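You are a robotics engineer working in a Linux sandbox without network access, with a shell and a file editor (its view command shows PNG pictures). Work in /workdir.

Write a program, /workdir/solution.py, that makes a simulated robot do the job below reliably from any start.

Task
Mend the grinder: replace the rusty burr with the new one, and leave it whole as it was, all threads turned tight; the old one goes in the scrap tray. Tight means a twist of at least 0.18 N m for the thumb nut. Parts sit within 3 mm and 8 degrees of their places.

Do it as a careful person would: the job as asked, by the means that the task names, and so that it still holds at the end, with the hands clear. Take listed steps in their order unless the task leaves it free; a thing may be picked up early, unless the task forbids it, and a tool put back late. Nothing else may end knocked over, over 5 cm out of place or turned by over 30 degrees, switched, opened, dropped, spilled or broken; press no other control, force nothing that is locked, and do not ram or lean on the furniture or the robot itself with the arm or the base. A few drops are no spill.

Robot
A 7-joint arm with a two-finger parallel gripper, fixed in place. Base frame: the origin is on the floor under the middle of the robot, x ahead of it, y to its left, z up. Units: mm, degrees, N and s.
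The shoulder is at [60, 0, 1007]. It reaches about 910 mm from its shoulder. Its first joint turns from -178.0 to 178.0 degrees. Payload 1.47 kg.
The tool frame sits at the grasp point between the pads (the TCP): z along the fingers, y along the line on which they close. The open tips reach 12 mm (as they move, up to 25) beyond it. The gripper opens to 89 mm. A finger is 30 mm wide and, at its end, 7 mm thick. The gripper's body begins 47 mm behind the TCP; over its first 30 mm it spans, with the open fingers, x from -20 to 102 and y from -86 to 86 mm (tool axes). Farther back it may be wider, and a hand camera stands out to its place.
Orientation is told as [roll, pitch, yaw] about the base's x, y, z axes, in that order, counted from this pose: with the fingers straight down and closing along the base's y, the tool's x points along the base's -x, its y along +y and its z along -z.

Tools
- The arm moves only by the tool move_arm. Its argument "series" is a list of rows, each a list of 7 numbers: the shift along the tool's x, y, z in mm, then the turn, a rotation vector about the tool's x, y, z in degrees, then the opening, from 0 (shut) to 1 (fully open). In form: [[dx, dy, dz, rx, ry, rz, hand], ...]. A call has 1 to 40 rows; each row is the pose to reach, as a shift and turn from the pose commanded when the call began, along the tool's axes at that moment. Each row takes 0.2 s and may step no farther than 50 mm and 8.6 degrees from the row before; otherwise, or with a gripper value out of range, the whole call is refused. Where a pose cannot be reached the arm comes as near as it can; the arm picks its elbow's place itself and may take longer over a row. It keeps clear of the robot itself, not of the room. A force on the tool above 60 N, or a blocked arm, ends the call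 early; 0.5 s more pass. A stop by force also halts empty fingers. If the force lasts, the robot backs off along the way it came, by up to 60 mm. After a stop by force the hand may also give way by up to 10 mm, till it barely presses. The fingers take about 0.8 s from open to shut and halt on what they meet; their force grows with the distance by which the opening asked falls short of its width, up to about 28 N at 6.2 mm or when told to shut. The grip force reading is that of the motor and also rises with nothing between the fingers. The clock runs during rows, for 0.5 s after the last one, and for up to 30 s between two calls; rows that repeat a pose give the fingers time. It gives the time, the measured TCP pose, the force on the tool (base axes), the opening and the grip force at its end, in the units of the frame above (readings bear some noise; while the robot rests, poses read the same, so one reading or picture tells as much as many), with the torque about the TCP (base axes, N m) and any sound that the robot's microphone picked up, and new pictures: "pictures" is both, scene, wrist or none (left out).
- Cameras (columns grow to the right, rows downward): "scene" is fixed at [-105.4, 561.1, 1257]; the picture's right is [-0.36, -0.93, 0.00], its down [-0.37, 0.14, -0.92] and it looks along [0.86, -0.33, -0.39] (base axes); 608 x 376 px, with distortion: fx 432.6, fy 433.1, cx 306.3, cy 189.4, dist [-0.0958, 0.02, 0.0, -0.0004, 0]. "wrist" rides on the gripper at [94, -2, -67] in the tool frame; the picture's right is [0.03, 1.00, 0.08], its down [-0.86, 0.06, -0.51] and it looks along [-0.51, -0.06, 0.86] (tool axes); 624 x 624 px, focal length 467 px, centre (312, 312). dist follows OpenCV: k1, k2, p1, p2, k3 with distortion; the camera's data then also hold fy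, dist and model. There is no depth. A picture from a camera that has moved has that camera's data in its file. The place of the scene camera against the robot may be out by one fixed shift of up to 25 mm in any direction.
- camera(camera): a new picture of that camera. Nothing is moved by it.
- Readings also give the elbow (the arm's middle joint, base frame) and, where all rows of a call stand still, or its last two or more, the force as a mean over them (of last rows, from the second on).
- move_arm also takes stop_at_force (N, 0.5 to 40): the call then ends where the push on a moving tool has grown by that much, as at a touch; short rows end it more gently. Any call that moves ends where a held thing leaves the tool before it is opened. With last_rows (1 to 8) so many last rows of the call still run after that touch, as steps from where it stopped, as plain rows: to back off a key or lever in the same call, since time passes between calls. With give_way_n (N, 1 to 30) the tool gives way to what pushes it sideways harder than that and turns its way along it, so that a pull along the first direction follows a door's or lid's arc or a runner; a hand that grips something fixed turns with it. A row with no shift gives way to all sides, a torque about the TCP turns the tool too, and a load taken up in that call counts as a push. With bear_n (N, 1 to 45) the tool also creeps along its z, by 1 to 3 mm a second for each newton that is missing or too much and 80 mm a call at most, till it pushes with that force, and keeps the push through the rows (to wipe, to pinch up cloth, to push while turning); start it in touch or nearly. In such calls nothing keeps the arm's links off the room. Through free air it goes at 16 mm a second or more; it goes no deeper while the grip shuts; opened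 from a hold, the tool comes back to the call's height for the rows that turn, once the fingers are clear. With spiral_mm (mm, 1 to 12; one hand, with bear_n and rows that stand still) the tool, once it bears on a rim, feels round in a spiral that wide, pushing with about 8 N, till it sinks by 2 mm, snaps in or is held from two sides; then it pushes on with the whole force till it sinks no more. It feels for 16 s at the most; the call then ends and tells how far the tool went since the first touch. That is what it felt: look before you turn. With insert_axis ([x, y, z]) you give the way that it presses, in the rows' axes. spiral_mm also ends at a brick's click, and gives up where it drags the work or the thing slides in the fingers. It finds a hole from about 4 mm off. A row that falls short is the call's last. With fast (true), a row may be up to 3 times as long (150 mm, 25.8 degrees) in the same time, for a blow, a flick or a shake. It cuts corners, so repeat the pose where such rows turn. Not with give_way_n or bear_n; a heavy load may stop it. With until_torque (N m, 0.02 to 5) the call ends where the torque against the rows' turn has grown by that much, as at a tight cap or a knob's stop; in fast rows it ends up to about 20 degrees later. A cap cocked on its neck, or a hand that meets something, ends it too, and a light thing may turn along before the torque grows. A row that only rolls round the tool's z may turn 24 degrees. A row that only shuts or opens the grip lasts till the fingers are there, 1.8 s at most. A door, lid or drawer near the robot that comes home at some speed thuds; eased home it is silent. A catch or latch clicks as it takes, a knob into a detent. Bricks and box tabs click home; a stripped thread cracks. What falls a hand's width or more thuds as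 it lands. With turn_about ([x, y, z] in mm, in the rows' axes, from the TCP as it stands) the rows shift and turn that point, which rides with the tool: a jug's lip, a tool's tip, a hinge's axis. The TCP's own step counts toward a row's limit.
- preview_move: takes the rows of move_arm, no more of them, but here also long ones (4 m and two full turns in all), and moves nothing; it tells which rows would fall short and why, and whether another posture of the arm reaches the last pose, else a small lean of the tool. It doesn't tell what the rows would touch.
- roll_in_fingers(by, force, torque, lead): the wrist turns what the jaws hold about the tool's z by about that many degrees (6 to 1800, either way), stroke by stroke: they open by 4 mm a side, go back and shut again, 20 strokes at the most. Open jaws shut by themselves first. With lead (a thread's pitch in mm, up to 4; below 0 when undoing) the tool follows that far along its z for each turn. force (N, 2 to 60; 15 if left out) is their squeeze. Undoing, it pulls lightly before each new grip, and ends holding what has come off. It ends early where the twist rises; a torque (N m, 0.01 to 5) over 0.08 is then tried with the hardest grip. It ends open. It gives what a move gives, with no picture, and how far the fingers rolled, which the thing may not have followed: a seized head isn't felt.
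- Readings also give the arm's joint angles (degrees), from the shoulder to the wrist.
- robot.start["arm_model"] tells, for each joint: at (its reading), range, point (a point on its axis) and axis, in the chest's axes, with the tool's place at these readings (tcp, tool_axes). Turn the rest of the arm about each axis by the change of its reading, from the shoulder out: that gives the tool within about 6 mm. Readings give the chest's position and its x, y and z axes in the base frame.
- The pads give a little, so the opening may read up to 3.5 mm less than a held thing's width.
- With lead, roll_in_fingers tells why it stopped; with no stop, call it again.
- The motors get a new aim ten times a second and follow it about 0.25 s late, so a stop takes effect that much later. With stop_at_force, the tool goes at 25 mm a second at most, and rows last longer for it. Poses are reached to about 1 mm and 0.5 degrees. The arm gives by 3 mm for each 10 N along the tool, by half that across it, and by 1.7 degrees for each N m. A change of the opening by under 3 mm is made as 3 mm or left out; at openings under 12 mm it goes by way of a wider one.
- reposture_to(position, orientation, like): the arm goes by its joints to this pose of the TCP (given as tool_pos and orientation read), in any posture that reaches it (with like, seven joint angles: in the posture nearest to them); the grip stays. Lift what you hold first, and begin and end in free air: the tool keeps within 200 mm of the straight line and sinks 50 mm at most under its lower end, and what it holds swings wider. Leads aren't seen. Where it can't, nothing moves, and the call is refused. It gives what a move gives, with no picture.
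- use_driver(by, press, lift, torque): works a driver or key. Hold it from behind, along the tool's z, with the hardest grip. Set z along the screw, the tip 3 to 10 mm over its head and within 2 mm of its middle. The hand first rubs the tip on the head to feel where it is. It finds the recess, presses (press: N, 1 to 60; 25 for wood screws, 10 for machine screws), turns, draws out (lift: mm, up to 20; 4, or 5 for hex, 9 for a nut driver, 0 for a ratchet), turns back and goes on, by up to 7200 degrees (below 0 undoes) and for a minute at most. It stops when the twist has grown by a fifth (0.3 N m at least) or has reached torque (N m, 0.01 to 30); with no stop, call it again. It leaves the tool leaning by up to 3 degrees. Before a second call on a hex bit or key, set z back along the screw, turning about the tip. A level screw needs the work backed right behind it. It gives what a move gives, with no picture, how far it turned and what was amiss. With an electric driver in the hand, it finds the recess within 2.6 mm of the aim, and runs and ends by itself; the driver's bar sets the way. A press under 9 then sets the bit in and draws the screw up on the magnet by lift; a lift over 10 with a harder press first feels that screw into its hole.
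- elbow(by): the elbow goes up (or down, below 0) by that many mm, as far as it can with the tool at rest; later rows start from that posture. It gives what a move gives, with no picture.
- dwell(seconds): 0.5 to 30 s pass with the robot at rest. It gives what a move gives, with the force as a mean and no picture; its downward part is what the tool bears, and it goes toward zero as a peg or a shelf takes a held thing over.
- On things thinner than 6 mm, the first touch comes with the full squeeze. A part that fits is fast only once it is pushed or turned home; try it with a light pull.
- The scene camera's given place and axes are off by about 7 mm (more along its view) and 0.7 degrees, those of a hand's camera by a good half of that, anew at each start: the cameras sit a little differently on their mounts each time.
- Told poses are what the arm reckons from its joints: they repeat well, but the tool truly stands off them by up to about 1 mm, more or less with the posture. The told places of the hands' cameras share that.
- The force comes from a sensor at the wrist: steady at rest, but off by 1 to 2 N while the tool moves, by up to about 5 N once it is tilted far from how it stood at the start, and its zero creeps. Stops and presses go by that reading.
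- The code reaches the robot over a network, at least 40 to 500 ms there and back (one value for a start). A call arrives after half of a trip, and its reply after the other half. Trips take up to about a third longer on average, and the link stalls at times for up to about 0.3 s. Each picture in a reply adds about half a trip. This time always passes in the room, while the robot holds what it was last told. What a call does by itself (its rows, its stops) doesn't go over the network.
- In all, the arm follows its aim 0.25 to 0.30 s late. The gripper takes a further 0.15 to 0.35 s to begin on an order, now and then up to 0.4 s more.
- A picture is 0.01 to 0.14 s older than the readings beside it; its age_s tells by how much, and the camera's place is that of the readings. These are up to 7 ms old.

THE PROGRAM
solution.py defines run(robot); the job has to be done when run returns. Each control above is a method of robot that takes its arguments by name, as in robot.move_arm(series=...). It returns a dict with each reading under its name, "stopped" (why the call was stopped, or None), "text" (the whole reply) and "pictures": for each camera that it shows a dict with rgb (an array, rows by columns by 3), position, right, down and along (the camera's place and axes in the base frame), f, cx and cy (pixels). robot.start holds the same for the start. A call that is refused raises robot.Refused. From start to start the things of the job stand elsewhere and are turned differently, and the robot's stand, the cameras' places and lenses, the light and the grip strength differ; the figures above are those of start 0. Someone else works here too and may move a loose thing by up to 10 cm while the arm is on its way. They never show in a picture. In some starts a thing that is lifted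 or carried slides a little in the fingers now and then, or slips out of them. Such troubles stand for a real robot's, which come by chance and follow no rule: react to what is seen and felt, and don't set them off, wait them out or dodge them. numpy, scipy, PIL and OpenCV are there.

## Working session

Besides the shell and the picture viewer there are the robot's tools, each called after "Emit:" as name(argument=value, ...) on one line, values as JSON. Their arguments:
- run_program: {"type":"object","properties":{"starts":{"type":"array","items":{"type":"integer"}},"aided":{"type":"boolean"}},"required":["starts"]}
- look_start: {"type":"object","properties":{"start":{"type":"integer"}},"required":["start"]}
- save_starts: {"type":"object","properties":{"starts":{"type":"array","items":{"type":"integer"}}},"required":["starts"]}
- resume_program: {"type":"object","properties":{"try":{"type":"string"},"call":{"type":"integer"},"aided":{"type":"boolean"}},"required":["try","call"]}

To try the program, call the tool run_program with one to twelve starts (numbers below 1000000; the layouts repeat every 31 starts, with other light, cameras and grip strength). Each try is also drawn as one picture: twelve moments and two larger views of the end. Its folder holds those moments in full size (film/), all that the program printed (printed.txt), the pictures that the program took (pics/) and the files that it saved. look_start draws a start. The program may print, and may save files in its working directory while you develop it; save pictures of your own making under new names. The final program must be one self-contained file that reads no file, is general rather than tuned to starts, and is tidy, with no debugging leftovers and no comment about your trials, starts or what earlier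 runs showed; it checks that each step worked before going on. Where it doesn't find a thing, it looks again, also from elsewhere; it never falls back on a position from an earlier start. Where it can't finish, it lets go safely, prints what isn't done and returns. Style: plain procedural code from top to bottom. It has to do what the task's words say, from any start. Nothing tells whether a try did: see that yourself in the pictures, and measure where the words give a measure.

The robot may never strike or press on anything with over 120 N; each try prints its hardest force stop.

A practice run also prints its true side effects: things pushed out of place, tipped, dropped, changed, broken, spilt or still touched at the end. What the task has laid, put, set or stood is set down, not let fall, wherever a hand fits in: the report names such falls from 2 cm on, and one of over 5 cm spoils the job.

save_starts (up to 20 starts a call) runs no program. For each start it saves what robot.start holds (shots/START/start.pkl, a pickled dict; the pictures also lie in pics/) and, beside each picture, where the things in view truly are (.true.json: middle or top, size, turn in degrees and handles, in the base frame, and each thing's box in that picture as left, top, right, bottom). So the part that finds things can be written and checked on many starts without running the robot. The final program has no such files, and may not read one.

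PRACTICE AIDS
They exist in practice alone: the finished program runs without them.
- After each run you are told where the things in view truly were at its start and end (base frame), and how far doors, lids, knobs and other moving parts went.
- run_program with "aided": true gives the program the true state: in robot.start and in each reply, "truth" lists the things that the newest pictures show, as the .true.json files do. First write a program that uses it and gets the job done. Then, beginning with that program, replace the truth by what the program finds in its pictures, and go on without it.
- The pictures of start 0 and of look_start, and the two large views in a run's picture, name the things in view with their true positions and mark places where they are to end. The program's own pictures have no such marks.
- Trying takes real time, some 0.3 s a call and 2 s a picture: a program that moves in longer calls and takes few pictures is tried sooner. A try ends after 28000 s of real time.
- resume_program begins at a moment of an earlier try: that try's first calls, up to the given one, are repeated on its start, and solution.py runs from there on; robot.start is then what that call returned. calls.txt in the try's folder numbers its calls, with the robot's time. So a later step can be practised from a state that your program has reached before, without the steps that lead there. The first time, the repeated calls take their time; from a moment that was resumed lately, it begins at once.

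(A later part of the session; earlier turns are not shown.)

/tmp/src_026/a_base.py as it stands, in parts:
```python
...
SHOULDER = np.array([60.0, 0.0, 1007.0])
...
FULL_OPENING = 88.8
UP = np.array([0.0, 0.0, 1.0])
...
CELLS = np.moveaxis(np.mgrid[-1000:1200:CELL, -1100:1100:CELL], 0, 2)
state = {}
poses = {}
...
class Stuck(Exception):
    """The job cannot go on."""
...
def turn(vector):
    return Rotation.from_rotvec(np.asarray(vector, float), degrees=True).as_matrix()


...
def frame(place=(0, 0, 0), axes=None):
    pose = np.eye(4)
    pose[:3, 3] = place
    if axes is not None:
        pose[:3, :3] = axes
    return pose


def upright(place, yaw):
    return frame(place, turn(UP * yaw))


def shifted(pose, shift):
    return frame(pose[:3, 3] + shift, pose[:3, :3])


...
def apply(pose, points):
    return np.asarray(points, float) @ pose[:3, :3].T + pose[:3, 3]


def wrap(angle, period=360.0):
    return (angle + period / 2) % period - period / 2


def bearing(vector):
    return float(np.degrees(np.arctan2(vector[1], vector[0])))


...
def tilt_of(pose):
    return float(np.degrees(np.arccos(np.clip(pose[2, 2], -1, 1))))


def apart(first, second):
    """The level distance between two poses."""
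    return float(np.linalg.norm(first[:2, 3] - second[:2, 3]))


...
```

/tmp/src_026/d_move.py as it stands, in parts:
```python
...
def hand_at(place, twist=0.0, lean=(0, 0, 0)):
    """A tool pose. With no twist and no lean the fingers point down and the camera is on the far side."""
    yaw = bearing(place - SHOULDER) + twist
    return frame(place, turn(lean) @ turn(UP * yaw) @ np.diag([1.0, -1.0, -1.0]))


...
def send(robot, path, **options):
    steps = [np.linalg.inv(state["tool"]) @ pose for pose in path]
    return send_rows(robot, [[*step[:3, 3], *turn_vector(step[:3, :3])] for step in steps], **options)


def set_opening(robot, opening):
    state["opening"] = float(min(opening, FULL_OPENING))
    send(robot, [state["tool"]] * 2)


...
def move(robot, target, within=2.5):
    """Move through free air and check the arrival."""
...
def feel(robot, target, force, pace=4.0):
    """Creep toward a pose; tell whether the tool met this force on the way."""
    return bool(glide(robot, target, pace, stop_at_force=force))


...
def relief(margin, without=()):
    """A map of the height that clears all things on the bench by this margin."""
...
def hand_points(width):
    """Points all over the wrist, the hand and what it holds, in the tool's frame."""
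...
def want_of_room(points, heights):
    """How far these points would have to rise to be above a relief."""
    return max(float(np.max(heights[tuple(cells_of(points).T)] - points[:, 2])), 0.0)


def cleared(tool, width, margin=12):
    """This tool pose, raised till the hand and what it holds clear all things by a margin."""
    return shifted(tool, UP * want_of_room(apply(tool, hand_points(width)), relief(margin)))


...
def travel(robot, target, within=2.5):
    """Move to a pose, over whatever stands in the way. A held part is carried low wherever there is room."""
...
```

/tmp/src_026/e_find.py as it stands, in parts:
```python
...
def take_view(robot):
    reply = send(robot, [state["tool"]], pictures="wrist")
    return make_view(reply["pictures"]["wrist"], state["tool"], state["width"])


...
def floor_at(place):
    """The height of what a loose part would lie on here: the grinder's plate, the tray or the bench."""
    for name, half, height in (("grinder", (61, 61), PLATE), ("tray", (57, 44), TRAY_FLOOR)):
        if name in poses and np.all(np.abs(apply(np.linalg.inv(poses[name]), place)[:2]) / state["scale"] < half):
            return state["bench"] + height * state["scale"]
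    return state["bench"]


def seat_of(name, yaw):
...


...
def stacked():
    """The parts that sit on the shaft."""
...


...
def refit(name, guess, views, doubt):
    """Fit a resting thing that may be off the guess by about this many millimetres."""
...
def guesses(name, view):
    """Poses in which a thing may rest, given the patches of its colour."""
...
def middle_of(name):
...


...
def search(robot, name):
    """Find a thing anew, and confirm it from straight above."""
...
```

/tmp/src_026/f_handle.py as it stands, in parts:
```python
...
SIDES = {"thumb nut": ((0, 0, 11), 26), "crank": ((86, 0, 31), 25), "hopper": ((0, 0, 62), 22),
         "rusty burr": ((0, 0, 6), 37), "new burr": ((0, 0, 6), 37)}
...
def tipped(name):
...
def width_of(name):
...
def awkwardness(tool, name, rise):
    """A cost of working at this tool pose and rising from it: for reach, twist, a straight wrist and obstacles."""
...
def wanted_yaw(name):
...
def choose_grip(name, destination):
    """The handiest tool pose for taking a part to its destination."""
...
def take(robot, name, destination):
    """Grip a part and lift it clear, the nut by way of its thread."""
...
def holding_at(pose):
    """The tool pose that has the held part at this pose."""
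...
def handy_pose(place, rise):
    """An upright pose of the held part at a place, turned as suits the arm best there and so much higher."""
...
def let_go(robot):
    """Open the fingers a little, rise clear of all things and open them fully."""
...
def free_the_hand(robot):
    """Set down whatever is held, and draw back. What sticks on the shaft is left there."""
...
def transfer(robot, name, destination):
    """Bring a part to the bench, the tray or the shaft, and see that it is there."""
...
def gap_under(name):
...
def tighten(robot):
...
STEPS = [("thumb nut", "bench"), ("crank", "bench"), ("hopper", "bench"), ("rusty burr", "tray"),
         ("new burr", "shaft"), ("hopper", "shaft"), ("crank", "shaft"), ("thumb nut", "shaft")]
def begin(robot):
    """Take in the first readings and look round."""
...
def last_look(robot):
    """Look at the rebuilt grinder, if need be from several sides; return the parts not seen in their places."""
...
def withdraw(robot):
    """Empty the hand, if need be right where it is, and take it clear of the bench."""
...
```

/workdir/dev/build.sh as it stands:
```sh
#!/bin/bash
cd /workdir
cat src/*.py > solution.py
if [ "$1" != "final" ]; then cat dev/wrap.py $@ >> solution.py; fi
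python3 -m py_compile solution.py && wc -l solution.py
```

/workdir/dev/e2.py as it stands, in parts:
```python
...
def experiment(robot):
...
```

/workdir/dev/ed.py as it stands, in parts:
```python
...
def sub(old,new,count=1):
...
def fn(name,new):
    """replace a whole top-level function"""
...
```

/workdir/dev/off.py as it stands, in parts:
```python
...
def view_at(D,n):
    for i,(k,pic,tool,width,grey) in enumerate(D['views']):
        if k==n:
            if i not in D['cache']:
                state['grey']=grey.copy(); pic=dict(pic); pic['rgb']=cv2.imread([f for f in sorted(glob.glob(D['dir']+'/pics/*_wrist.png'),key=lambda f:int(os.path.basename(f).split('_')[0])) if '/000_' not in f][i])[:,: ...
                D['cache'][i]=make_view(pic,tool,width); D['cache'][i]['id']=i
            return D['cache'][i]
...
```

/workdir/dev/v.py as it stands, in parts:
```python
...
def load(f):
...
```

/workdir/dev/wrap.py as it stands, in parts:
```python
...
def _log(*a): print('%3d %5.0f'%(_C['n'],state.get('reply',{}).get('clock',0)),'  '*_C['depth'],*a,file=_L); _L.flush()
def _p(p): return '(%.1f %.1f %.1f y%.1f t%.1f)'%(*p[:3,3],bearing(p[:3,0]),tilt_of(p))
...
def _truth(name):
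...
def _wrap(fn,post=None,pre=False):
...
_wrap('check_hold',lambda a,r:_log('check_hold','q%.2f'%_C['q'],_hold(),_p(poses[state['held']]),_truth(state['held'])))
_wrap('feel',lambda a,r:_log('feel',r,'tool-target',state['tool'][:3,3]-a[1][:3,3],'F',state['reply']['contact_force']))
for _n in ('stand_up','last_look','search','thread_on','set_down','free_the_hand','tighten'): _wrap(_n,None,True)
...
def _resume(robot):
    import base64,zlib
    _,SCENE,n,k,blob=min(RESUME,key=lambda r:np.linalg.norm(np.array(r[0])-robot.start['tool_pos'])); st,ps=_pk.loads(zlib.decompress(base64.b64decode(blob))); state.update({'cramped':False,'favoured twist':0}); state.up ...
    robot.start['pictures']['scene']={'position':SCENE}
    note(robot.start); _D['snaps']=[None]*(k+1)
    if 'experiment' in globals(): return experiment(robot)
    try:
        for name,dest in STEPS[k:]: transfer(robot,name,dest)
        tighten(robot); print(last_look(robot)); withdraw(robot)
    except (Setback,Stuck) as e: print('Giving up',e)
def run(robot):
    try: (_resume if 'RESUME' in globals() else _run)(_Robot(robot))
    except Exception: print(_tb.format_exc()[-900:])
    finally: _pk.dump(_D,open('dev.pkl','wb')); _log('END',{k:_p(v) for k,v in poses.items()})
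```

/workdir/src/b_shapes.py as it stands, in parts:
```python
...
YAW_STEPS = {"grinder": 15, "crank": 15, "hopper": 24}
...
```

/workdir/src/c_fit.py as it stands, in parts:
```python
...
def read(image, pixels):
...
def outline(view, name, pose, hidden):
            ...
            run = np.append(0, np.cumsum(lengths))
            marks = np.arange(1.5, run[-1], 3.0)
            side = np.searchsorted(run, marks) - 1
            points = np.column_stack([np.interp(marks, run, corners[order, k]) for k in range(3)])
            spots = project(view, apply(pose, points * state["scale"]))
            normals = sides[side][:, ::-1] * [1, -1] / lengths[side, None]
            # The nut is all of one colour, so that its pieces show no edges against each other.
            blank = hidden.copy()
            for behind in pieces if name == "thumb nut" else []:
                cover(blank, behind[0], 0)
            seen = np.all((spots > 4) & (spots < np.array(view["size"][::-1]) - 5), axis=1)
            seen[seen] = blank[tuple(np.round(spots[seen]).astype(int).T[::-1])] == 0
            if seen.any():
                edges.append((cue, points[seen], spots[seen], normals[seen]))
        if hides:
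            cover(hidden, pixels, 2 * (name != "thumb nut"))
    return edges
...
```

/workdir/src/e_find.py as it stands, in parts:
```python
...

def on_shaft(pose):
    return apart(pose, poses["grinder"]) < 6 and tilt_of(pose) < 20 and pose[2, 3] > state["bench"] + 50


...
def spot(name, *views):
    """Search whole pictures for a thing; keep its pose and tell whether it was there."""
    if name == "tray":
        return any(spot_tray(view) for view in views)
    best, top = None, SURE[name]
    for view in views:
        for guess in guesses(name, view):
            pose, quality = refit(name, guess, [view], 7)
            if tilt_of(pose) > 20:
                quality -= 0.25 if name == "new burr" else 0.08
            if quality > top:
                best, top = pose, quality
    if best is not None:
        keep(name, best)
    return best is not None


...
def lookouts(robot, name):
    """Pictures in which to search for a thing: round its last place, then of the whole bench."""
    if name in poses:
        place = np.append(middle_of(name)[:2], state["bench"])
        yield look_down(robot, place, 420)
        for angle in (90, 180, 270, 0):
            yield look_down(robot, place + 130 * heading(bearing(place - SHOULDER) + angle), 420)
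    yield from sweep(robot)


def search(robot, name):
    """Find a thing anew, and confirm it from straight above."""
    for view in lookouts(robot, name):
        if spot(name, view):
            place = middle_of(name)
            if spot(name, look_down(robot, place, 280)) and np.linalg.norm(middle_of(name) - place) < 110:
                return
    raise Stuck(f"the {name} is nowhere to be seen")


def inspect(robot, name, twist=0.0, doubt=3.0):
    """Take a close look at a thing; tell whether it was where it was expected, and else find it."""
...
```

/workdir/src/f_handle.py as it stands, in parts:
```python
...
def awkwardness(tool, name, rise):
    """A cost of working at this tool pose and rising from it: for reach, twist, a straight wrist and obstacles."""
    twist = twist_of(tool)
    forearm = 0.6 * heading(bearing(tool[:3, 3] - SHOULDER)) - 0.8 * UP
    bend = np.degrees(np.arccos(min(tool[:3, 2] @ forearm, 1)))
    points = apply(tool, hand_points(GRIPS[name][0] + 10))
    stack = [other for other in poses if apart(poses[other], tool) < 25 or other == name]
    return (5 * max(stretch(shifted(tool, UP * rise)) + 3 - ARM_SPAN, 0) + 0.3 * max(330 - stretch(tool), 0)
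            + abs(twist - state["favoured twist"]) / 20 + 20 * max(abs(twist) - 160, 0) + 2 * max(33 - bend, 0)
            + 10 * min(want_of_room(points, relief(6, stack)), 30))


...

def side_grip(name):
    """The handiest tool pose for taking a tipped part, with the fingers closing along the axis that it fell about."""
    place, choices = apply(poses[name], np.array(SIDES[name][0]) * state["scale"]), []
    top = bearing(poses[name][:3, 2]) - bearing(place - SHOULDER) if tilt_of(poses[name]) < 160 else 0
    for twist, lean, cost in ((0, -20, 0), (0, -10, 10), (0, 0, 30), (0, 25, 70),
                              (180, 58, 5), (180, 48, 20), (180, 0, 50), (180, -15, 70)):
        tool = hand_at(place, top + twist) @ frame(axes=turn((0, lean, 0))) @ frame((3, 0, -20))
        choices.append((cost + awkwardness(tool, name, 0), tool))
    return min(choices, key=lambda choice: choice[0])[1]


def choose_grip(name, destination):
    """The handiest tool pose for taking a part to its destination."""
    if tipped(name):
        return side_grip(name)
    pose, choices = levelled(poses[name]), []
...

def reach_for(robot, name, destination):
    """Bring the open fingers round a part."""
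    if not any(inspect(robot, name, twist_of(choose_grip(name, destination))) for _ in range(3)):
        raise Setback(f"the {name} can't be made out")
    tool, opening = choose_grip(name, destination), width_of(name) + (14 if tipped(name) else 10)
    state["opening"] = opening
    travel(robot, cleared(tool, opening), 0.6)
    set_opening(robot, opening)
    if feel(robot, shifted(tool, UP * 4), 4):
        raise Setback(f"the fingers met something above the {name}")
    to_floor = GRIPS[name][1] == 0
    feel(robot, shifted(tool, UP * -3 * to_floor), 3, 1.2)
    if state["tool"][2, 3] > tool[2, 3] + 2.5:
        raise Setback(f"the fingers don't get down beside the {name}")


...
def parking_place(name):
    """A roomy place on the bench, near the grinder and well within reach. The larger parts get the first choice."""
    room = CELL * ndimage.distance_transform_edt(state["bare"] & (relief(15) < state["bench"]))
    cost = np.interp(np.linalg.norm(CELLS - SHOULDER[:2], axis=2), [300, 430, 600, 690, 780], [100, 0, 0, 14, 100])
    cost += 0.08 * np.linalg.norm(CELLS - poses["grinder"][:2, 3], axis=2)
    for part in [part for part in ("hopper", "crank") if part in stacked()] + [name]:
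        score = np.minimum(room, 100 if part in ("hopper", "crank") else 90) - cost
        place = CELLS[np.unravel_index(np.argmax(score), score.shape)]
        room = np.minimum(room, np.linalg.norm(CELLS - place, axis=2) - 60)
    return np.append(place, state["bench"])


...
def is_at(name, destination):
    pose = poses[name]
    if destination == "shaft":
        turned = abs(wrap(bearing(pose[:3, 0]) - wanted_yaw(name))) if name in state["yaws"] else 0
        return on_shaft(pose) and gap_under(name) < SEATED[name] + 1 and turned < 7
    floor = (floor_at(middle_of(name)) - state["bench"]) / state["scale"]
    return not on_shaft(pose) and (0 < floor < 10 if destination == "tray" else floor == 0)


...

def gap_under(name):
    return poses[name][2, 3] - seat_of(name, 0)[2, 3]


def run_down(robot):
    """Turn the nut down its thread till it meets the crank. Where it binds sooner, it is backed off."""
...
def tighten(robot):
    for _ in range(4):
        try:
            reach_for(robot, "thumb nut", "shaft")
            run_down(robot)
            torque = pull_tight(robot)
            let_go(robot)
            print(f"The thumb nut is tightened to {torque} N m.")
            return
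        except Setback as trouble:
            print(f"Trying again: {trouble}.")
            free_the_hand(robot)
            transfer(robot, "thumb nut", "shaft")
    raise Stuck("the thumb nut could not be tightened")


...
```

View /tmp/m.png

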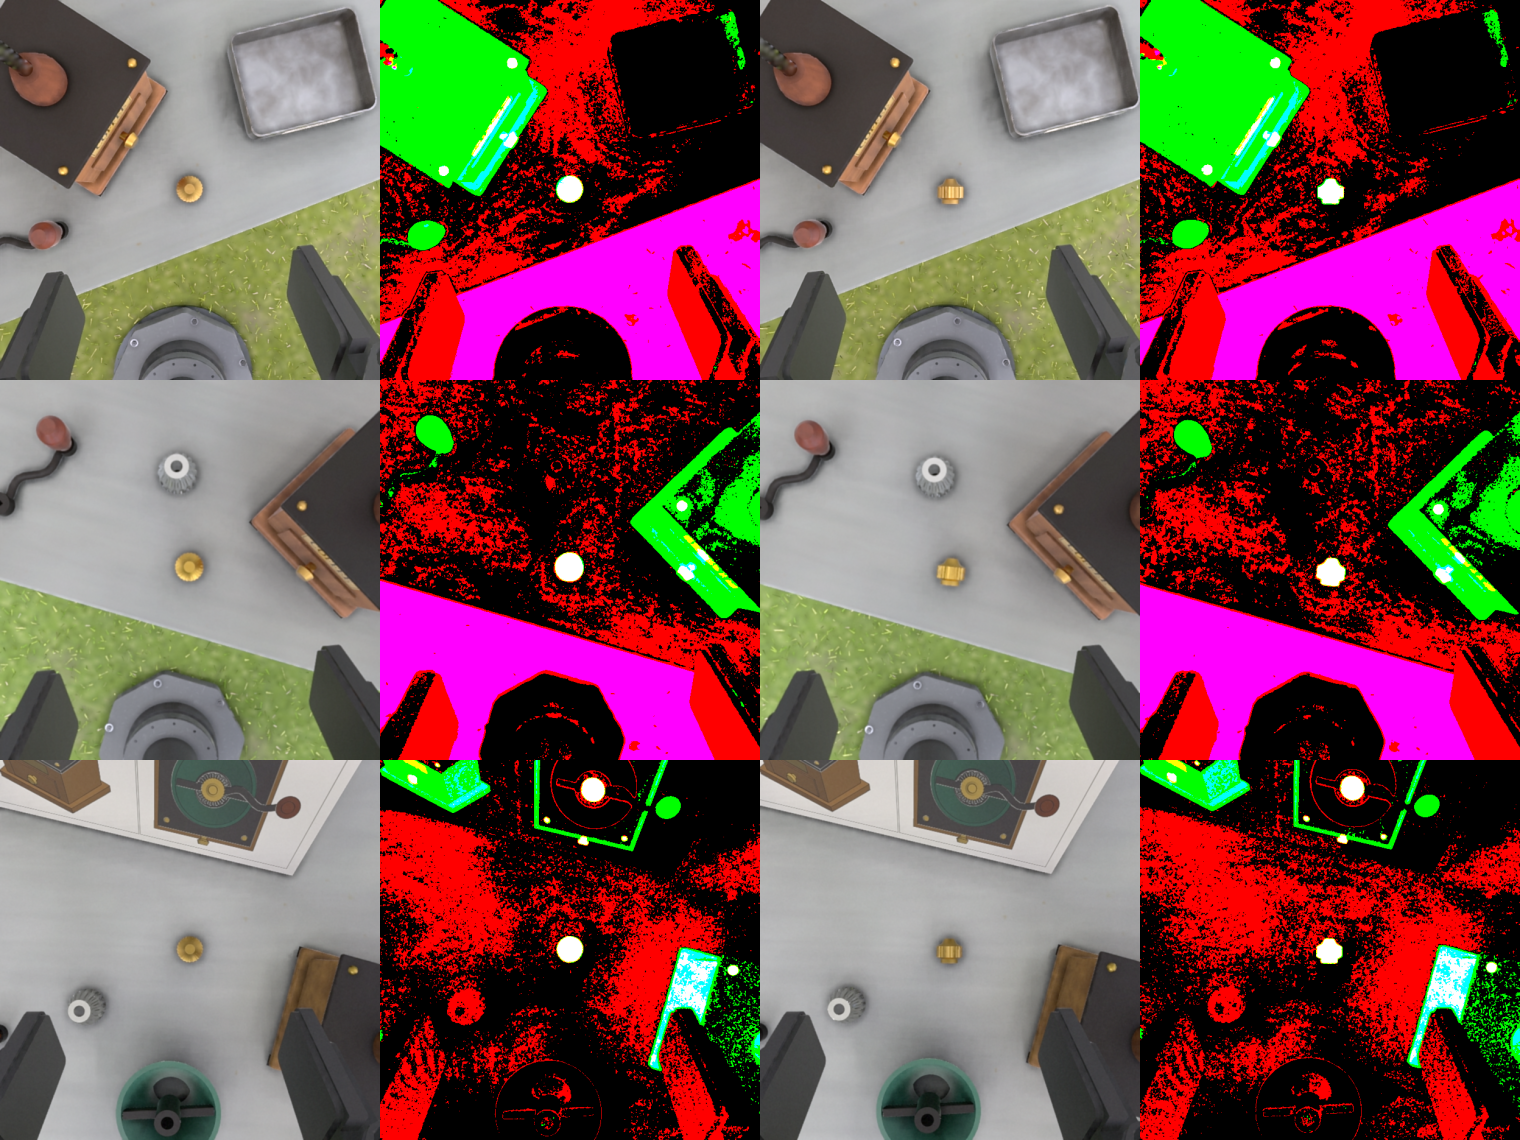

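```bash
cd /workdir && ls runs/027_start3/pics | head -5; ls runs/026_start19/pics | head -3; sed -i "s|if '/000_' not in f\]\[i\]|if '/000_' not in f][i-len(D['views'])]|" dev/off.py && python3 dev/t11.py nut
```

```text
201_wrist.json
201_wrist.png
205_wrist.json
205_wrist.png
207_wrist.json
232_wrist.json
232_wrist.png
234_wrist.json
027_start3 thumb nut .0 y-38.0 t0
   [170]       0:1.00*(t0 y0)         53:0.86(t52 y-55)      90:0.71(t89 y33)       135:0.98(t136 y-159)   180:1.00*(t180 y16)   
   [172]       0:1.00*(t0 y0)         53:0.85(t50 y56)       90:0.76(t88 y-0)       135:1.00*(t136 y-24)   180:1.00*(t180 y84)   
   [172, 176]  0:0.99(t0 y0)          53:0.87(t55 y62)       90:0.80(t88 y-151)     135:0.93(t134 y-180)   180:0.99*(t176 y168)  
   [172, 180]  0:0.99*(t0 y0)         53:0.89(t56 y55)       90:0.83(t88 y-89)      135:0.94(t135 y-2)     180:0.97(t177 y-2)    
027_start3 thumb nut 0 y-52.0 t54
   [194]       0:0.69(t0 y0)          53:0.95*(t52 y78)      90:0.67(t89 y-120)     135:0.89(t136 y-164)   180:0.76(t180 y-141)  
   [196]       0:0.66(t0 y0)          53:0.92*(t52 y24)      90:0.77(t84 y28)       135:0.87(t136 y25)     180:0.84(t180 y-169)  
   [196, 200]  0:0.76(t0 y0)          53:0.91*(t51 y24)      90:0.75(t87 y-120)     135:0.89(t133 y-155)   180:0.81(t174 y158)   
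   [196, 204]  0:0.60(t0 y0)          53:0.93*(t52 y24)      90:0.77(t85 y-60)      135:0.87(t137 y8)      180:0.85(t172 y-133)  
027_start3 thumb nut 0 y-73.0 t90
   [218]       0:0.64(t0 y0)          53:0.69(t51 y105)      90:0.96*(t90 y16)      135:0.76(t135 y-26)    180:0.67(t180 y-5)    
   [220]       0:0.64(t0 y0)          53:0.76(t50 y162)      90:0.96*(t93 y17)      135:0.86(t134 y58)     180:0.72(t180 y68)    
   [220, 224]  0:0.59(t0 y0)          53:0.77(t44 y-62)      90:0.96*(t92 y17)      135:0.78(t135 y107)    180:0.80(t177 y20)    
   [220, 228]  0:0.57(t0 y0)          53:0.68(t50 y-134)     90:0.95*(t93 y15)      135:0.74(t143 y-112)   180:0.66(t175 y-81)   
027_start3 thumb nut  y-88.0 t135
   [242]       0:0.69(t0 y0)          53:0.91(t51 y21)       90:0.73(t86 y-27)      135:1.00*(t134 y16)    180:0.98(t180 y112)   
   [244]       0:0.72(t0 y0)          53:0.95(t49 y-158)     90:0.76(t83 y-28)      135:1.00*(t134 y17)    180:1.00*(t180 y16)   
   [244, 248]  0:0.66(t0 y0)          53:0.76(t59 y-29)      90:0.65(t90 y119)      135:0.98*(t131 y17)    180:0.72(t169 y-157)  
   [244, 252]  0:0.54(t0 y0)          53:0.91(t45 y116)      90:0.82(t75 y64)       135:0.99*(t134 y18)    180:0.92(t174 y-58)   
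027_start3 thumb nut  y-95.0 t180
   [266]       0:1.00*(t0 y0)         53:0.89(t52 y-125)     90:0.71(t87 y-88)      135:1.00*(t135 y-7)    180:1.00*(t180 y97)   
   [268]       0:1.00*(t0 y0)         53:0.97(t47 y176)      90:0.78(t85 y61)       135:1.00*(t136 y127)   180:1.00*(t180 y35)   
   [268, 272]  0:0.70(t0 y0)          53:0.90(t46 y87)       90:0.84(t85 y-178)     135:0.99(t129 y-154)   180:1.00*(t179 y28)   
   [268, 276]  0:0.65(t0 y0)          53:0.87(t49 y96)       90:0.83(t85 y-87)      135:0.94(t127 y-83)    180:1.00*(t176 y12)   
028_start24 thumb nut .0 y-17.0 t0
   [164]       0:1.00*(t0 y0)         53:0.87(t54 y-22)      90:0.70(t89 y-87)      135:1.00*(t135 y88)    180:1.00*(t180 y88)   
   [166]       0:1.00*(t0 y0)         53:0.85(t49 y30)       90:0.74(t88 y33)       135:1.00*(t136 y93)    180:1.00*(t180 y-24)  
   [166, 170]  0:1.00*(t0 y0)         53:0.87(t55 y116)      90:0.81(t89 y-119)     135:0.93(t136 y-98)    180:1.00*(t177 y83)   
   [166, 172]  0:0.99*(t0 y0)         53:0.88(t52 y95)       90:0.86(t88 y-32)      135:0.93(t139 y-112)   180:0.95(t175 y113)   
028_start24 thumb nut 0 y-19.0 t53
   [184]       0:0.71(t0 y0)          53:0.90*(t53 y54)      90:0.67(t90 y145)      135:0.85(t135 y-177)   180:0.80(t180 y-164)  
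   [186]       0:0.66(t0 y0)          53:0.91*(t52 y57)      90:0.84(t83 y58)       135:0.89(t139 y-123)   180:0.90(t180 y-110)  
   [186, 190]  0:0.73(t0 y0)          53:0.90(t52 y58)       90:0.74(t84 y59)       135:0.96*(t142 y-128)  180:0.87(t178 y-53)   
   [186, 194]  0:0.63(t0 y0)          53:0.98*(t55 y54)      90:0.77(t86 y31)       135:0.83(t134 y52)     180:0.80(t173 y-83)   
028_start24 thumb nut 0 y-31.0 t90
   [206]       0:0.67(t0 y0)          53:0.72(t52 y15)       90:0.90*(t94 y58)      135:0.88(t135 y9)      180:0.73(t180 y6)     
   [208]       0:0.66(t0 y0)          53:0.99*(t83 y58)      90:0.91(t94 y58)       135:0.90(t134 y103)    180:0.78(t175 y62)    
   [208, 212]  0:0.63(t0 y0)          53:0.78(t44 y137)      90:0.93*(t93 y59)      135:0.79(t129 y-116)   180:0.86(t177 y131)   
   [208, 216]  0:0.64(t0 y0)          53:0.70(t53 y-87)      90:0.95*(t93 y57)      135:0.78(t138 y-37)    180:0.72(t178 y98)    
028_start24 thumb nut  y-42.0 t135
   [228]       0:0.04(t0 y0)          53:0.90(t50 y63)       90:0.73(t86 y-119)     135:0.98(t134 y74)     180:0.98*(t180 y-127) 
   [230]       0:0.71(t0 y0)          53:0.99(t48 y-116)     90:0.77(t83 y-119)     135:1.00*(t133 y65)    180:0.99(t173 y96)    
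   [230, 234]  0:0.75(t0 y0)          53:0.77(t49 y67)       90:0.66(t84 y-120)     135:0.98*(t133 y63)    180:0.76(t167 y-126)  
   [230, 236]  0:0.57(t0 y0)          53:0.91(t46 y169)      90:0.79(t86 y-59)      135:0.98*(t134 y64)    180:0.93(t173 y-27)   
028_start24 thumb nut  y-48.0 t180
   [248]       0:1.00*(t0 y0)         53:0.88(t51 y-64)      90:0.75(t88 y31)       135:1.00*(t134 y-126)  180:1.00*(t180 y140)  
   [250]       0:0.99(t0 y0)          53:0.95(t46 y122)      90:0.77(t83 y91)       135:0.99(t139 y-61)    180:1.00*(t180 y-76)  
   [250, 254]  0:0.70(t0 y0)          53:0.88(t43 y-16)      90:0.86(t84 y-119)     135:0.95(t126 y-123)   180:1.00*(t179 y130)  
   [250, 256]  0:0.73(t0 y0)          53:0.89(t52 y148)      90:0.88(t84 y-30)      135:0.99(t127 y-33)    180:1.00*(t177 y89)   
029_start28 thumb nut .0 y-15.0 t0
   [174]       0:1.00*(t0 y0)         53:0.79(t53 y37)       90:0.67(t89 y33)       135:1.00*(t135 y16)    180:1.00*(t180 y-63)  
   [178]       0:1.00*(t0 y0)         53:0.78(t52 y125)      90:0.66(t89 y-120)     135:0.92(t134 y142)    180:1.00*(t180 y92)   
   [178, 182]  0:0.99*(t0 y0)         53:0.79(t56 y32)       90:0.75(t92 y-149)     135:0.86(t139 y141)    180:0.99(t175 y44)    
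   [178, 184]  0:0.99*(t0 y0)         53:0.85(t57 y83)       90:0.80(t89 y-60)      135:0.91(t142 y-142)   180:0.94(t175 y85)    
029_start28 thumb nut 0 y-32.0 t54
   [197]       0:0.78(t0 y0)          53:0.91*(t53 y46)      90:0.67(t87 y34)       135:0.89(t134 y168)    180:0.84(t180 y-141)  
   [199]       0:0.74(t0 y0)          53:0.96*(t53 y45)      90:0.71(t84 y35)       135:0.87(t137 y49)     180:0.92(t180 y-149)  
   [199, 203]  0:0.80(t0 y0)          53:0.97*(t52 y44)      90:0.75(t90 y-118)     135:0.91(t135 y-136)   180:0.86(t179 y128)   
   [199, 205]  0:0.61(t0 y0)          53:0.96*(t54 y45)      90:0.78(t89 y8)        135:0.86(t134 y-74)    180:0.81(t174 y-124)  
029_start28 thumb nut 0 y-46.0 t90
   [218]       0:0.66(t0 y0)          53:0.62(t54 y-44)      90:0.87*(t95 y45)      135:0.77(t134 y131)    180:0.69(t180 y59)    
   [220]       0:0.65(t0 y0)          53:0.82(t50 y-100)     90:0.96*(t94 y44)      135:0.88(t135 y86)     180:0.76(t180 y100)   
   [220, 224]  0:0.69(t0 y0)          53:0.67(t46 y-43)      90:0.96*(t94 y44)      135:0.78(t138 y-44)    180:0.80(t177 y13)    
   [220, 226]  0:0.70(t0 y0)          53:0.73(t53 y-104)     90:0.93*(t95 y42)      135:0.76(t135 y-51)    180:0.72(t175 y-83)   
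029_start28 thumb nut  y-62.0 t135
   [239]       0:0.98(t0 y0)          53:0.86(t52 y-142)     90:0.74(t88 y1)        135:1.00*(t135 y44)    180:1.00*(t180 y-136) 
   [241]       0:0.85(t0 y0)          53:0.93(t48 y-142)     90:0.78(t85 y-146)     135:1.00*(t133 y43)    180:1.00*(t180 y74)   
   [241, 245]  0:0.72(t0 y0)          53:0.73(t49 y38)       90:0.62(t86 y-148)     135:0.94*(t132 y44)    180:0.75(t171 y-143)  
   [241, 248]  0:0.70(t0 y0)          53:0.89(t47 y143)      90:0.80(t79 y93)       135:1.00*(t136 y44)    180:0.93(t175 y-24)   
029_start28 thumb nut  y-68.0 t180
   [261]       0:1.00*(t0 y0)         53:0.81(t52 y-36)      90:0.67(t88 y-179)     135:1.00*(t135 y50)    180:1.00*(t180 y96)   
   [263]       0:1.00*(t0 y0)         53:0.88(t50 y-88)      90:0.74(t88 y-180)     135:1.00*(t136 y-155)  180:1.00*(t180 y-142) 
   [263, 267]  0:0.83(t0 y0)          53:0.86(t48 y-25)      90:0.78(t87 y-150)     135:0.90(t133 y-55)    180:1.00*(t179 y106)  
   [263, 269]  0:0.75(t0 y0)          53:0.87(t47 y-161)     90:0.84(t86 y-60)      135:0.95(t130 y-39)    180:1.00*(t178 y87)   
```

```bash
cd /workdir && cat > /tmp/e.py <<'EOF'
exec(open('/workdir/dev/ed.py').read())
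sub('''for behind in pieces if name == "thumb nut" else []:''','''for behind in pieces if name == "thumb nut" and hides else []:''')
EOF
python3 /tmp/e.py; python3 dev/t11.py nut | sed 's/([^)]*)//g; s/  */ /g' | paste - - - - - | cut -c1-260
```

```text
027_start3 thumb nut .0 y-38.0 t0	 [170] 0:1.00* 53:0.86 90:0.71 135:0.87 180:0.80 	 [172] 0:1.00* 53:0.85 90:0.76 135:0.96 180:0.80 	 [172, 176] 0:0.99* 53:0.87 90:0.75 135:0.87 180:0.78 	 [172, 180] 0:0.99* 53:0.89 90:0.77 135:0.89 180:0.77 
027_start3 thumb nut 0 y-52.0 t54	 [194] 0:0.69 53:0.95* 90:0.67 135:0.81 180:0.72 	 [196] 0:0.66 53:0.92* 90:0.77 135:0.83 180:0.79 	 [196, 200] 0:0.76 53:0.91* 90:0.74 135:0.81 180:0.79 	 [196, 204] 0:0.60 53:0.93* 90:0.75 135:0.79 180:0.76 
027_start3 thumb nut 0 y-73.0 t90	 [218] 0:0.64 53:0.69 90:0.90* 135:0.71 180:0.62 	 [220] 0:0.64 53:0.76 90:0.96* 135:0.80 180:0.67 	 [220, 224] 0:0.59 53:0.77 90:0.96* 135:0.78 180:0.73 	 [220, 228] 0:0.57 53:0.68 90:0.95* 135:0.70 180:0.65 
027_start3 thumb nut y-88.0 t135	 [242] 0:0.69 53:0.91 90:0.73 135:1.00* 180:0.82 	 [244] 0:0.72 53:0.95 90:0.76 135:1.00* 180:0.88 	 [244, 248] 0:0.66 53:0.76 90:0.61 135:0.98* 180:0.66 	 [244, 252] 0:0.54 53:0.91 90:0.82 135:0.99* 180:0.80 
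027_start3 thumb nut y-95.0 t180	 [266] 0:1.00* 53:0.89 90:0.71 135:0.89 180:1.00* 	 [268] 0:1.00* 53:0.97 90:0.78 135:0.91 180:1.00* 	 [268, 272] 0:0.70 53:0.90 90:0.79 135:0.86 180:1.00* 	 [268, 276] 0:0.65 53:0.87 90:0.78 135:0.80 180:1.00* 
028_start24 thumb nut .0 y-17.0 t0	 [164] 0:1.00* 53:0.87 90:0.70 135:0.93 180:0.80 	 [166] 0:1.00* 53:0.85 90:0.74 135:0.94 180:0.80 	 [166, 170] 0:1.00* 53:0.87 90:0.79 135:0.86 180:0.77 	 [166, 172] 0:0.99* 53:0.88 90:0.79 135:0.88 180:0.78 
028_start24 thumb nut 0 y-19.0 t53	 [184] 0:0.71 53:0.90* 90:0.67 135:0.75 180:0.67 	 [186] 0:0.66 53:0.91* 90:0.84 135:0.78 180:0.78 	 [186, 190] 0:0.73 53:0.90* 90:0.74 135:0.82 180:0.76 	 [186, 194] 0:0.63 53:0.98* 90:0.75 135:0.77 180:0.74 
028_start24 thumb nut 0 y-31.0 t90	 [206] 0:0.67 53:0.72 90:0.89* 135:0.75 180:0.67 	 [208] 0:0.66 53:0.99* 90:0.91 135:0.80 180:0.73 	 [208, 212] 0:0.63 53:0.78 90:0.93* 135:0.73 180:0.71 	 [208, 216] 0:0.64 53:0.70 90:0.96* 135:0.72 180:0.65 
028_start24 thumb nut y-42.0 t135	 [228] 0:0.04 53:0.90 90:0.73 135:0.98* 180:0.82 	 [230] 0:0.71 53:0.99 90:0.77 135:1.00* 180:0.86 	 [230, 234] 0:0.75 53:0.77 90:0.64 135:0.97* 180:0.68 	 [230, 236] 0:0.57 53:0.91 90:0.78 135:0.99* 180:0.81 
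028_start24 thumb nut y-48.0 t180	 [248] 0:1.00* 53:0.88 90:0.75 135:0.90 180:1.00* 	 [250] 0:0.99 53:0.95 90:0.77 135:0.90 180:1.00* 	 [250, 254] 0:0.70 53:0.88 90:0.80 135:0.84 180:1.00* 	 [250, 256] 0:0.73 53:0.89 90:0.82 135:0.88 180:1.00* 
029_start28 thumb nut .0 y-15.0 t0	 [174] 0:1.00* 53:0.79 90:0.67 135:0.87 180:0.80 	 [178] 0:1.00* 53:0.78 90:0.66 135:0.93 180:0.80 	 [178, 182] 0:0.99* 53:0.79 90:0.71 135:0.83 180:0.81 	 [178, 184] 0:0.99* 53:0.85 90:0.73 135:0.88 180:0.76 
029_start28 thumb nut 0 y-32.0 t54	 [197] 0:0.78 53:0.91* 90:0.67 135:0.77 180:0.77 	 [199] 0:0.74 53:0.96* 90:0.71 135:0.76 180:0.80 	 [199, 203] 0:0.80 53:0.97* 90:0.74 135:0.80 180:0.79 	 [199, 205] 0:0.61 53:0.96* 90:0.75 135:0.76 180:0.75 
029_start28 thumb nut 0 y-46.0 t90	 [218] 0:0.66 53:0.62 90:0.87* 135:0.76 180:0.61 	 [220] 0:0.65 53:0.82 90:0.96* 135:0.81 180:0.69 	 [220, 224] 0:0.69 53:0.67 90:0.93* 135:0.75 180:0.72 	 [220, 226] 0:0.70 53:0.73 90:0.93* 135:0.70 180:0.62 
029_start28 thumb nut y-62.0 t135	 [239] 0:0.98 53:0.86 90:0.74 135:1.00* 180:0.86 	 [241] 0:0.85 53:0.93 90:0.78 135:1.00* 180:0.89 	 [241, 245] 0:0.72 53:0.73 90:0.60 135:0.91* 180:0.70 	 [241, 248] 0:0.70 53:0.89 90:0.80 135:0.99* 180:0.81 
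029_start28 thumb nut y-68.0 t180	 [261] 0:1.00* 53:0.81 90:0.67 135:0.85 180:1.00* 	 [263] 0:1.00* 53:0.88 90:0.74 135:0.80 180:1.00* 	 [263, 267] 0:0.83 53:0.86 90:0.77 135:0.81 180:1.00* 	 [263, 269] 0:0.75 53:0.87 90:0.83 135:0.91 180:1.00* 
```

```bash
cd /workdir && python3 dev/t11.py burr | sed 's/([^)]*)//g; s/  */ /g' | paste - - - - - | cut -c1-260
```

```text
027_start3 rusty burr 1.0 y-5.0 t0	 [299] 0:1.00* 114:0.50 180:1.00* 	 [301] 0:1.00* 114:0.78 180:0.96 	 [301, 305] 0:1.00* 114:0.59 180:0.49 	 [301, 307] 0:0.90* 114:0.64 180:0.45 
027_start3 rusty burr y-33.0 t114	 [319] 0:0.48 114:1.00* 180:0.45 	 [321] 0:0.39 114:1.00* 180:0.48 	 [321, 325] 0:0.23 114:1.00* 180:0.51 	 [321, 327] 0:0.30 114:1.00* 180:0.41 
027_start3 rusty burr 	 [339] 114:0.43 180:1.00* 	 [341] 114:0.41 180:1.00* 	 [341, 345] 0:0.22 114:0.78 180:1.00* 	 [341, 347] 0:0.21 114:0.76 180:1.00* 
027_start3 new burr 1.0 y36.0 t0	 [370] 0:0.83* 114:0.47 180:0.60 	 [372] 0:0.87* 114:0.62 180:0.82 	 [372, 376] 0:0.82* 114:0.49 180:0.61 	 [372, 378] 0:0.84* 114:0.53 180:0.61 
027_start3 new burr y-93.0 t114	 [390] 0:0.35 114:0.90* 180:0.42 	 [392] 0:0.44 114:0.81* 180:0.51 	 [392, 396] 0:0.44 114:0.82* 180:0.54 	 [392, 399] 0:0.48 114:0.61* 180:0.51 
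027_start3 new burr y-115.0 t180	 [411] 0:0.15 114:0.27 180:1.00* 	 [413] 0:0.27 114:0.48 180:1.00* 	 [413, 418] 0:0.22 114:0.62 180:0.98* 	 [413, 421] 0:0.21 114:0.61 180:0.98* 
028_start24 rusty burr .0 y-63.0 t0	 [278] 0:1.00* 114:0.49 180:1.00* 	 [280] 0:1.00* 114:0.72 180:0.61 	 [280, 284] 0:0.99* 114:0.61 180:0.38 	 [280, 286] 0:0.99* 114:0.62 180:0.38 
028_start24 rusty burr 0 y-2.0 t114	 [298] 0:0.43 114:1.00* 180:0.42 	 [300] 0:0.41 114:1.00* 180:0.48 	 [300, 304] 0:0.25 114:1.00* 180:0.51 	 [300, 306] 0:0.33 114:1.00* 180:0.41 
028_start24 rusty burr 0 y18.0 t180	 [318] 114:0.46 180:1.00* 	 [320] 114:0.42 180:1.00* 	 [320, 324] 0:0.22 114:0.75 180:1.00* 	 [320, 326] 0:0.20 114:0.83 180:1.00* 
028_start24 new burr .0 y177.0 t0	 [349] 0:0.89* 114:0.48 180:0.60 	 [351] 0:0.86* 114:0.60 180:0.77 	 [351, 355] 0:0.81* 114:0.46 180:0.65 	 [351, 359] 0:0.87* 114:0.49 180:0.60 
028_start24 new burr 0 y88.0 t114	 [373] 0:0.33 114:0.95* 180:0.45 	 [375] 0:0.43 114:0.71* 180:0.56 	 [375, 379] 0:0.46 114:0.78* 180:0.43 	 [375, 383] 0:0.45 114:0.87* 180:0.48 
028_start24 new burr 	 [397] 0:0.27 114:0.32 180:1.00* 	 [399] 0:0.27 114:0.48 180:0.96* 	 [399, 403] 0:0.23 114:0.71 180:0.98* 	 [399, 407] 0:0.24 114:0.68 180:0.96* 
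029_start28 rusty burr .0 y-29.0 t0	 [290] 0:1.00* 114:0.50 180:1.00* 	 [292] 0:1.00* 114:0.68 180:0.64 	 [292, 296] 0:1.00* 114:0.63 180:0.49 	 [292, 298] 0:1.00* 114:0.59 180:0.51 
029_start28 rusty burr y-30.0 t114	 [310] 0:0.48 114:1.00* 180:0.46 	 [312] 0:0.38 114:1.00* 180:0.47 	 [312, 316] 0:0.20 114:1.00* 180:0.51 	 [312, 318] 0:0.32 114:1.00* 180:0.41 
029_start28 rusty burr y-29.0 t180	 [330] 114:0.47 180:1.00* 	 [332] 114:0.58 180:1.00* 	 [332, 336] 0:0.20 114:0.83 180:1.00* 	 [332, 338] 0:0.19 114:0.74 180:1.00* 
029_start28 new burr .0 y-55.0 t0	 [362] 0:0.79* 114:0.49 180:0.56 	 [364] 0:0.80* 114:0.58 180:0.76 	 [364, 368] 0:0.80* 114:0.55 180:0.61 	 [364, 370] 0:0.83* 114:0.46 180:0.58 
029_start28 new burr .0 y6.0 t114	 [382] 0:0.30 114:0.68* 180:0.52 	 [384] 0:0.47 114:0.61* 180:0.49 	 [384, 388] 0:0.46 114:0.72* 180:0.53 	 [384, 390] 0:0.45 114:0.61* 180:0.52 
029_start28 new burr 0 y25.0 t180	 [402] 0:0.27 114:0.33 180:1.00* 	 [404] 0:0.25 114:0.57 180:1.00* 	 [404, 408] 0:0.26 114:0.57 180:0.97* 	 [404, 410] 0:0.24 114:0.60 180:0.94* 
```

```bash
cd /workdir && cat > /tmp/e.py <<'EOF'
exec(open('/workdir/dev/ed.py').read())
sub('''            if tilt_of(pose) > 20:
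                quality -= 0.25 if name == "new burr" else 0.08
''','''            quality -= 0.12 * (tilt_of(pose) > 20)
''')
sub('''    raise Stuck(f"the {name} is nowhere to be seen")


def inspect''','''    if name in poses:
        poses[name] = upright((*poses[name][:2, 3], state["bench"]), bearing(poses[name][:3, 0]))
    raise Stuck(f"the {name} is nowhere to be seen")


def check_lie(robot, name):
    """See on which face the round part under the camera lies, with the help of a second picture from aslant."""
    views = [take_view(robot)]
    travel(robot, cleared(hand_at(middle_of(name) + UP * 55), state["width"]))
    views.append(take_view(robot))
    near = [guess for guess in guesses(name, views[0]) if apart(guess, poses[name]) < 40 and not on_shaft(guess)]
    pose, _ = max((refit(name, guess, views, 7) for guess in [poses[name], *near]),
                  key=lambda found: found[1] - 0.05 * (tilt_of(found[0]) > 20))
    if max(tilt_of(pose), tilt_of(poses[name])) > 20:
        poses[name] = pose


def inspect''')
fn('side_grip','''
def side_grip(name):
    """The handiest tool pose for taking a tipped part, with the fingers closing along the axis that it fell about.

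    Where there is no room for that, the nut may be taken any way round.
    """
    place, choices = apply(poses[name], np.array(SIDES[name][0]) * state["scale"]), []
    top = bearing(poses[name][:3, 2]) - bearing(place - SHOULDER) if tilt_of(poses[name]) < 160 else 0
    for skew in range(-75, 91, 15) if name == "thumb nut" else (0,):
        for twist, lean, cost in ((0, -20, 0), (0, -10, 10), (0, 0, 30), (0, 25, 70),
                                  (180, 58, 5), (180, 48, 20), (180, 0, 50), (180, -15, 70)):
            tool = hand_at(place, top + twist + skew) @ frame(axes=turn((0, lean, 0))) @ frame((3, 0, -20))
            choices.append((cost + 1.5 * abs(skew) + awkwardness(tool, name, 0), tool))
    return min(choices, key=lambda choice: choice[0])[1]
''')
sub('''    stack = [other for other in poses if apart(poses[other], tool) < 25 or other == name]
''','''    stack = [other for other in poses if apart(poses[other], tool) < 25 or other == name]
''')
sub('''def reach_for(robot, name, destination):''','''def covers():
    """The parts on the shaft that may hide a fallen part, or keep the hand from it."""
    return [name for name in stacked() if name in ("hopper", "crank")]


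def hemmed_in(tool, opening):
    points, rest = apply(tool, hand_points(opening)), set(poses) - set(covers())
    return want_of_room(points, relief(3, rest)) > want_of_room(points, relief(3, poses))


def reach_for(robot, name, destination):''')
sub('''    tool, opening = choose_grip(name, destination), width_of(name) + (14 if tipped(name) else 10)
''','''    loose = not on_shaft(poses[name])
    if loose and name not in YAW_STEPS:
        check_lie(robot, name)
    tool, opening = choose_grip(name, destination), width_of(name) + (14 if tipped(name) else 10)
    if loose and hemmed_in(tool, opening):
        raise Stuck(f"the hand has no room at the {name}")
''')
sub('''    cost += 0.08 * np.linalg.norm(CELLS - poses["grinder"][:2, 3], axis=2)
    for part in [part for part in ("hopper", "crank") if part in stacked()] + [name]:''',
'''    cost += np.interp(np.linalg.norm(CELLS - poses["grinder"][:2, 3], axis=2), [145, 155, 1155], [100, 0, 80])
    for part in covers() + [name]:''')
sub('''    floor = (floor_at(middle_of(name)) - state["bench"]) / state["scale"]
    return not on_shaft(pose) and (0 < floor < 10 if destination == "tray" else floor == 0)
''','''    floor = floor_at(middle_of(name)) - state["bench"]
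    if destination == "tray":
        return 0 < floor < 10
    return floor == 0 and apart(frame(middle_of(name)), poses["grinder"]) > 140
''')
sub('''def gap_under(name):
    return poses[name][2, 3] - seat_of(name, 0)[2, 3]


''','''def work_off(robot, steps):
    """Do a list of transfers, striking each off it. To get at a fallen part, what covers it is taken off again."""
    for _ in range(len(steps) + 20):
        name, destination = steps[0]
        try:
            transfer(robot, name, destination)
            steps.pop(0)
        except Stuck as trouble:
            if state["held"] or name in stacked() or not covers():
                raise
            top = covers()[-1]
            print(f"Taking the {top} off first: {trouble}.")
            steps[:0] = [(top, "bench"), (name, "bench")] + [(top, "shaft")] * ((top, "shaft") not in steps)
            free_the_hand(robot)
        if not steps:
            return
    raise Stuck("the job does not get on")


''')
sub('''def on_shaft(pose):''','''def gap_under(name):
    return poses[name][2, 3] - seat_of(name, 0)[2, 3]


def on_shaft(pose):''')
sub('''            transfer(robot, "thumb nut", "shaft")''','''            work_off(robot, [("thumb nut", "shaft")])''')
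fn('run','''
def run(robot):
    steps, undone = list(STEPS), ["tighten the thumb nut", "last look"]
    try:
        begin(robot)
        work_off(robot, steps)
        tighten(robot)
        undone.pop(0)
        undone = [f"{name} into its place" for name in last_look(robot)]
    except (Setback, Stuck) as trouble:
        print(f"Giving up: {trouble}.")
    try:
        withdraw(robot)
    except Setback as trouble:
        undone.append(f"hand clear ({trouble})")
    undone[:0] = [f"{name} to the {destination}" for name, destination in steps]
    print(f"Not done: {', '.join(undone)}." if undone else "The grinder is mended.")
''')
EOF
python3 /tmp/e.py && python3 - <<'EOF'
s=open('/workdir/dev/wrap.py').read()
s=s.replace("        for name,dest in STEPS[k:]: transfer(robot,name,dest)\n","        work_off(robot,STEPS[k:])\n")
s=s.replace("    if 'experiment' in globals(): return experiment(robot)\n","    if 'experiment' in globals() and not experiment(robot): return\n")
s=s.replace("print('Giving up',e)","print('Giving up',e); withdraw(robot)")
s=s.replace("_wrap('feel'","_wrap('check_lie',lambda a,r:_log('check_lie',a[1],_p(poses[a[1]]),'top %.0f'%bearing(poses[a[1]][:3,2]),_truth(a[1])))\n_wrap('feel'")
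open('/workdir/dev/wrap.py','w').write(s)
EOF
cat dev/t9.py | head -30; (python3 dev/t9.py 021 & python3 dev/t9.py 024; wait) 2>&1 | cut -c1-150
```

```text
exec(open('/workdir/dev/off.py').read())
import re
from multiprocessing import Pool
def one(d):
    reset(); D=load_run(d); st,ps=pickle.loads(D['snaps'][0][2]); state.update(st); poses.update(ps); P=poses.pop('new burr'); out=d[-11:]
    n0=int([l for l in open(d+'/log.txt') if 'calibrate True' in l][0].split()[0])
    for n in [v[0] for v in D['views'] if v[0]<=n0][:-3]:
        v=view_at(D,n); px=project(v,P[:3,3]); vis=np.all((px>25)&(px<599)) and not hidden_by(v,poses)[int(px[1]),int(px[0])]
        F=[refit('new burr',q,[v],7) for q in guesses('new burr',v)]
        if F:
            p,q=max(F,key=lambda f:f[1]-0.25*(tilt_of(f[0])>20)); e=apart(p,P)
            out+=f' {q:.2f}/{max(f[1] for f in F if tilt_of(f[0])>20):.2f}'+('' if e<3 else f'({e:.0f})')+('T' if tilt_of(p)>20 else '')
        elif vis: out+=' MISS'
    return out
print('\n'.join(Pool(2).map(one,sorted(glob.glob('/workdir/runs/%s_*'%sys.argv[1])))))
/021_start0 0.65/0.58 0.74/0.63 0.64/0.66 0.73/0.55
/021_start1 0.71/0.55(11) 0.75/0.62(13) 0.74/0.60(11) 0.73/0.67(11)
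021_start13 0.66/0.57 0.90/0.79
/021_start2 0.66/0.70 0.75/0.63 MISS
021_start22 MISS 0.56/0.62 0.76/0.61 0.71/0.58 MISS
/021_start3 MISS 0.68/0.76 0.78/0.64 0.70/0.63 0.83/0.53
/021_start4 0.70/0.67 0.63/0.63 0.72/0.59 0.77/0.64
/021_start5 0.76/0.71 0.63/0.53(3)
/021_start6 0.67/0.60 0.67/0.65 0.82/0.73 MISS
/021_start7 0.78/0.67 0.69/0.57 0.78/0.65 0.83/0.67
/021_start8 0.62/0.60 0.68/0.57 0.77/0.63
/021_start9 0.79/0.63
024_start10 0.62/0.57 0.74/0.59 MISS MISS
024_start11 0.76/0.65 0.69/0.51 0.73/0.62 0.70/0.54
024_start12 0.57/0.61 0.61/0.55 0.65/0.59
024_start14 0.79/0.68 0.72/0.59 MISS
024_start15 0.76/0.60 0.60/0.68 0.75/0.70 0.62/0.64 0.64/0.55
024_start16 0.62/0.63 0.63/0.51
024_start17 0.66/0.73 0.65/0.70 MISS
024_start18 MISS 0.66/0.60 0.73/0.60
024_start19 0.76/0.72 0.70/0.56 0.72/0.62 0.43/0.61(3)
024_start20 0.61/0.61(4) 0.64/0.59
024_start21 0.74/0.66 0.68/0.55 0.83/0.72
024_start23 0.65/0.64 0.66/0.66
```

```bash
cd /workdir && cat > dev/e3.py <<'EOF'
def _tip(robot,name,place,a,b,w,low,to=None):
    old=poses.pop(name)
    def at(p,l): return hand_at(p)@frame(axes=turn((0,l,0)))@frame((3,0,-20))
    p=np.array([*place[:2],state['bench']+low]); state['opening']=w+16
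    travel(robot,cleared(shifted(at(p,a),UP*45),w+16)); set_opening(robot,w+16); feel(robot,at(p,a),3); send(robot,[shifted(state['tool'],UP*1)]); set_opening(robot,0)
    move(robot,shifted(at(p,a),UP*45)); move(robot,shifted(at(p,b),UP*45)); feel(robot,shifted(at(p,b),UP*-60),2.5,2)
    set_opening(robot,w+16); move(robot,shifted(state['tool'],UP*80)); state['opening']=FULL_OPENING; poses[name]=old
def _drop(robot,name,offset,height,dest='shaft'):
    """let a part fall from a place given in the grinder's frame (x along the crank)"""
    take(robot,name,dest); place=apply(upright(poses['grinder'][:3,3],wanted_yaw('crank')),(*offset,height))
    pose=upright(place,wanted_yaw(name)) if name in state['yaws'] else handy_pose(place,0)
    travel(robot,holding_at(pose)); state['held']=None; set_opening(robot,state['width']+12); _log('DROPPED',name); let_go(robot)
    try: search(robot,name)
    except Stuck as e: print(e)
def experiment(robot):
    exec(PLAN[_C['n']]); return True
EOF
cat > dev/stage.py <<'EOF'
# stage.py TRY:snap 'code' ...
import sys,pickle,os
A=sys.argv[1:]; P={}
for t,c in zip(A[::2],A[1::2]):
    d,k=t.split(':'); n=pickle.load(open('/workdir/runs/%s/dev.pkl'%d,'rb'))['snaps'][int(k)][0]; assert n not in P; P[n]=c
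open('/tmp/plan.py','w').write('PLAN=%r\n'%P)
os.system('python3 /workdir/dev/resume.py '+' '.join(A[::2])+' /workdir/dev/e3.py /tmp/plan.py')
EOF
python3 dev/stage.py 025_start3:7 "_drop(robot,'thumb nut',(0,28),178)" 025_start24:7 "_drop(robot,'thumb nut',(60,45),178)" 025_start28:7 "p=middle_of('thumb nut'); _tip(robot,'thumb nut',p,62,-20,26,14); _tip(robot,'thumb nut',p,62,-20,26,14)"
```

```text
Traceback (most recent call last):
  File "/workdir/dev/stage.py", line 5, in <module>
    d,k=t.split(':'); n=pickle.load(open('/workdir/runs/%s/dev.pkl'%d,'rb'))['snaps'][int(k)][0]; assert n not in P; P[n]=c
                                                                                                         ^^^^^^^^^^
AssertionError
```

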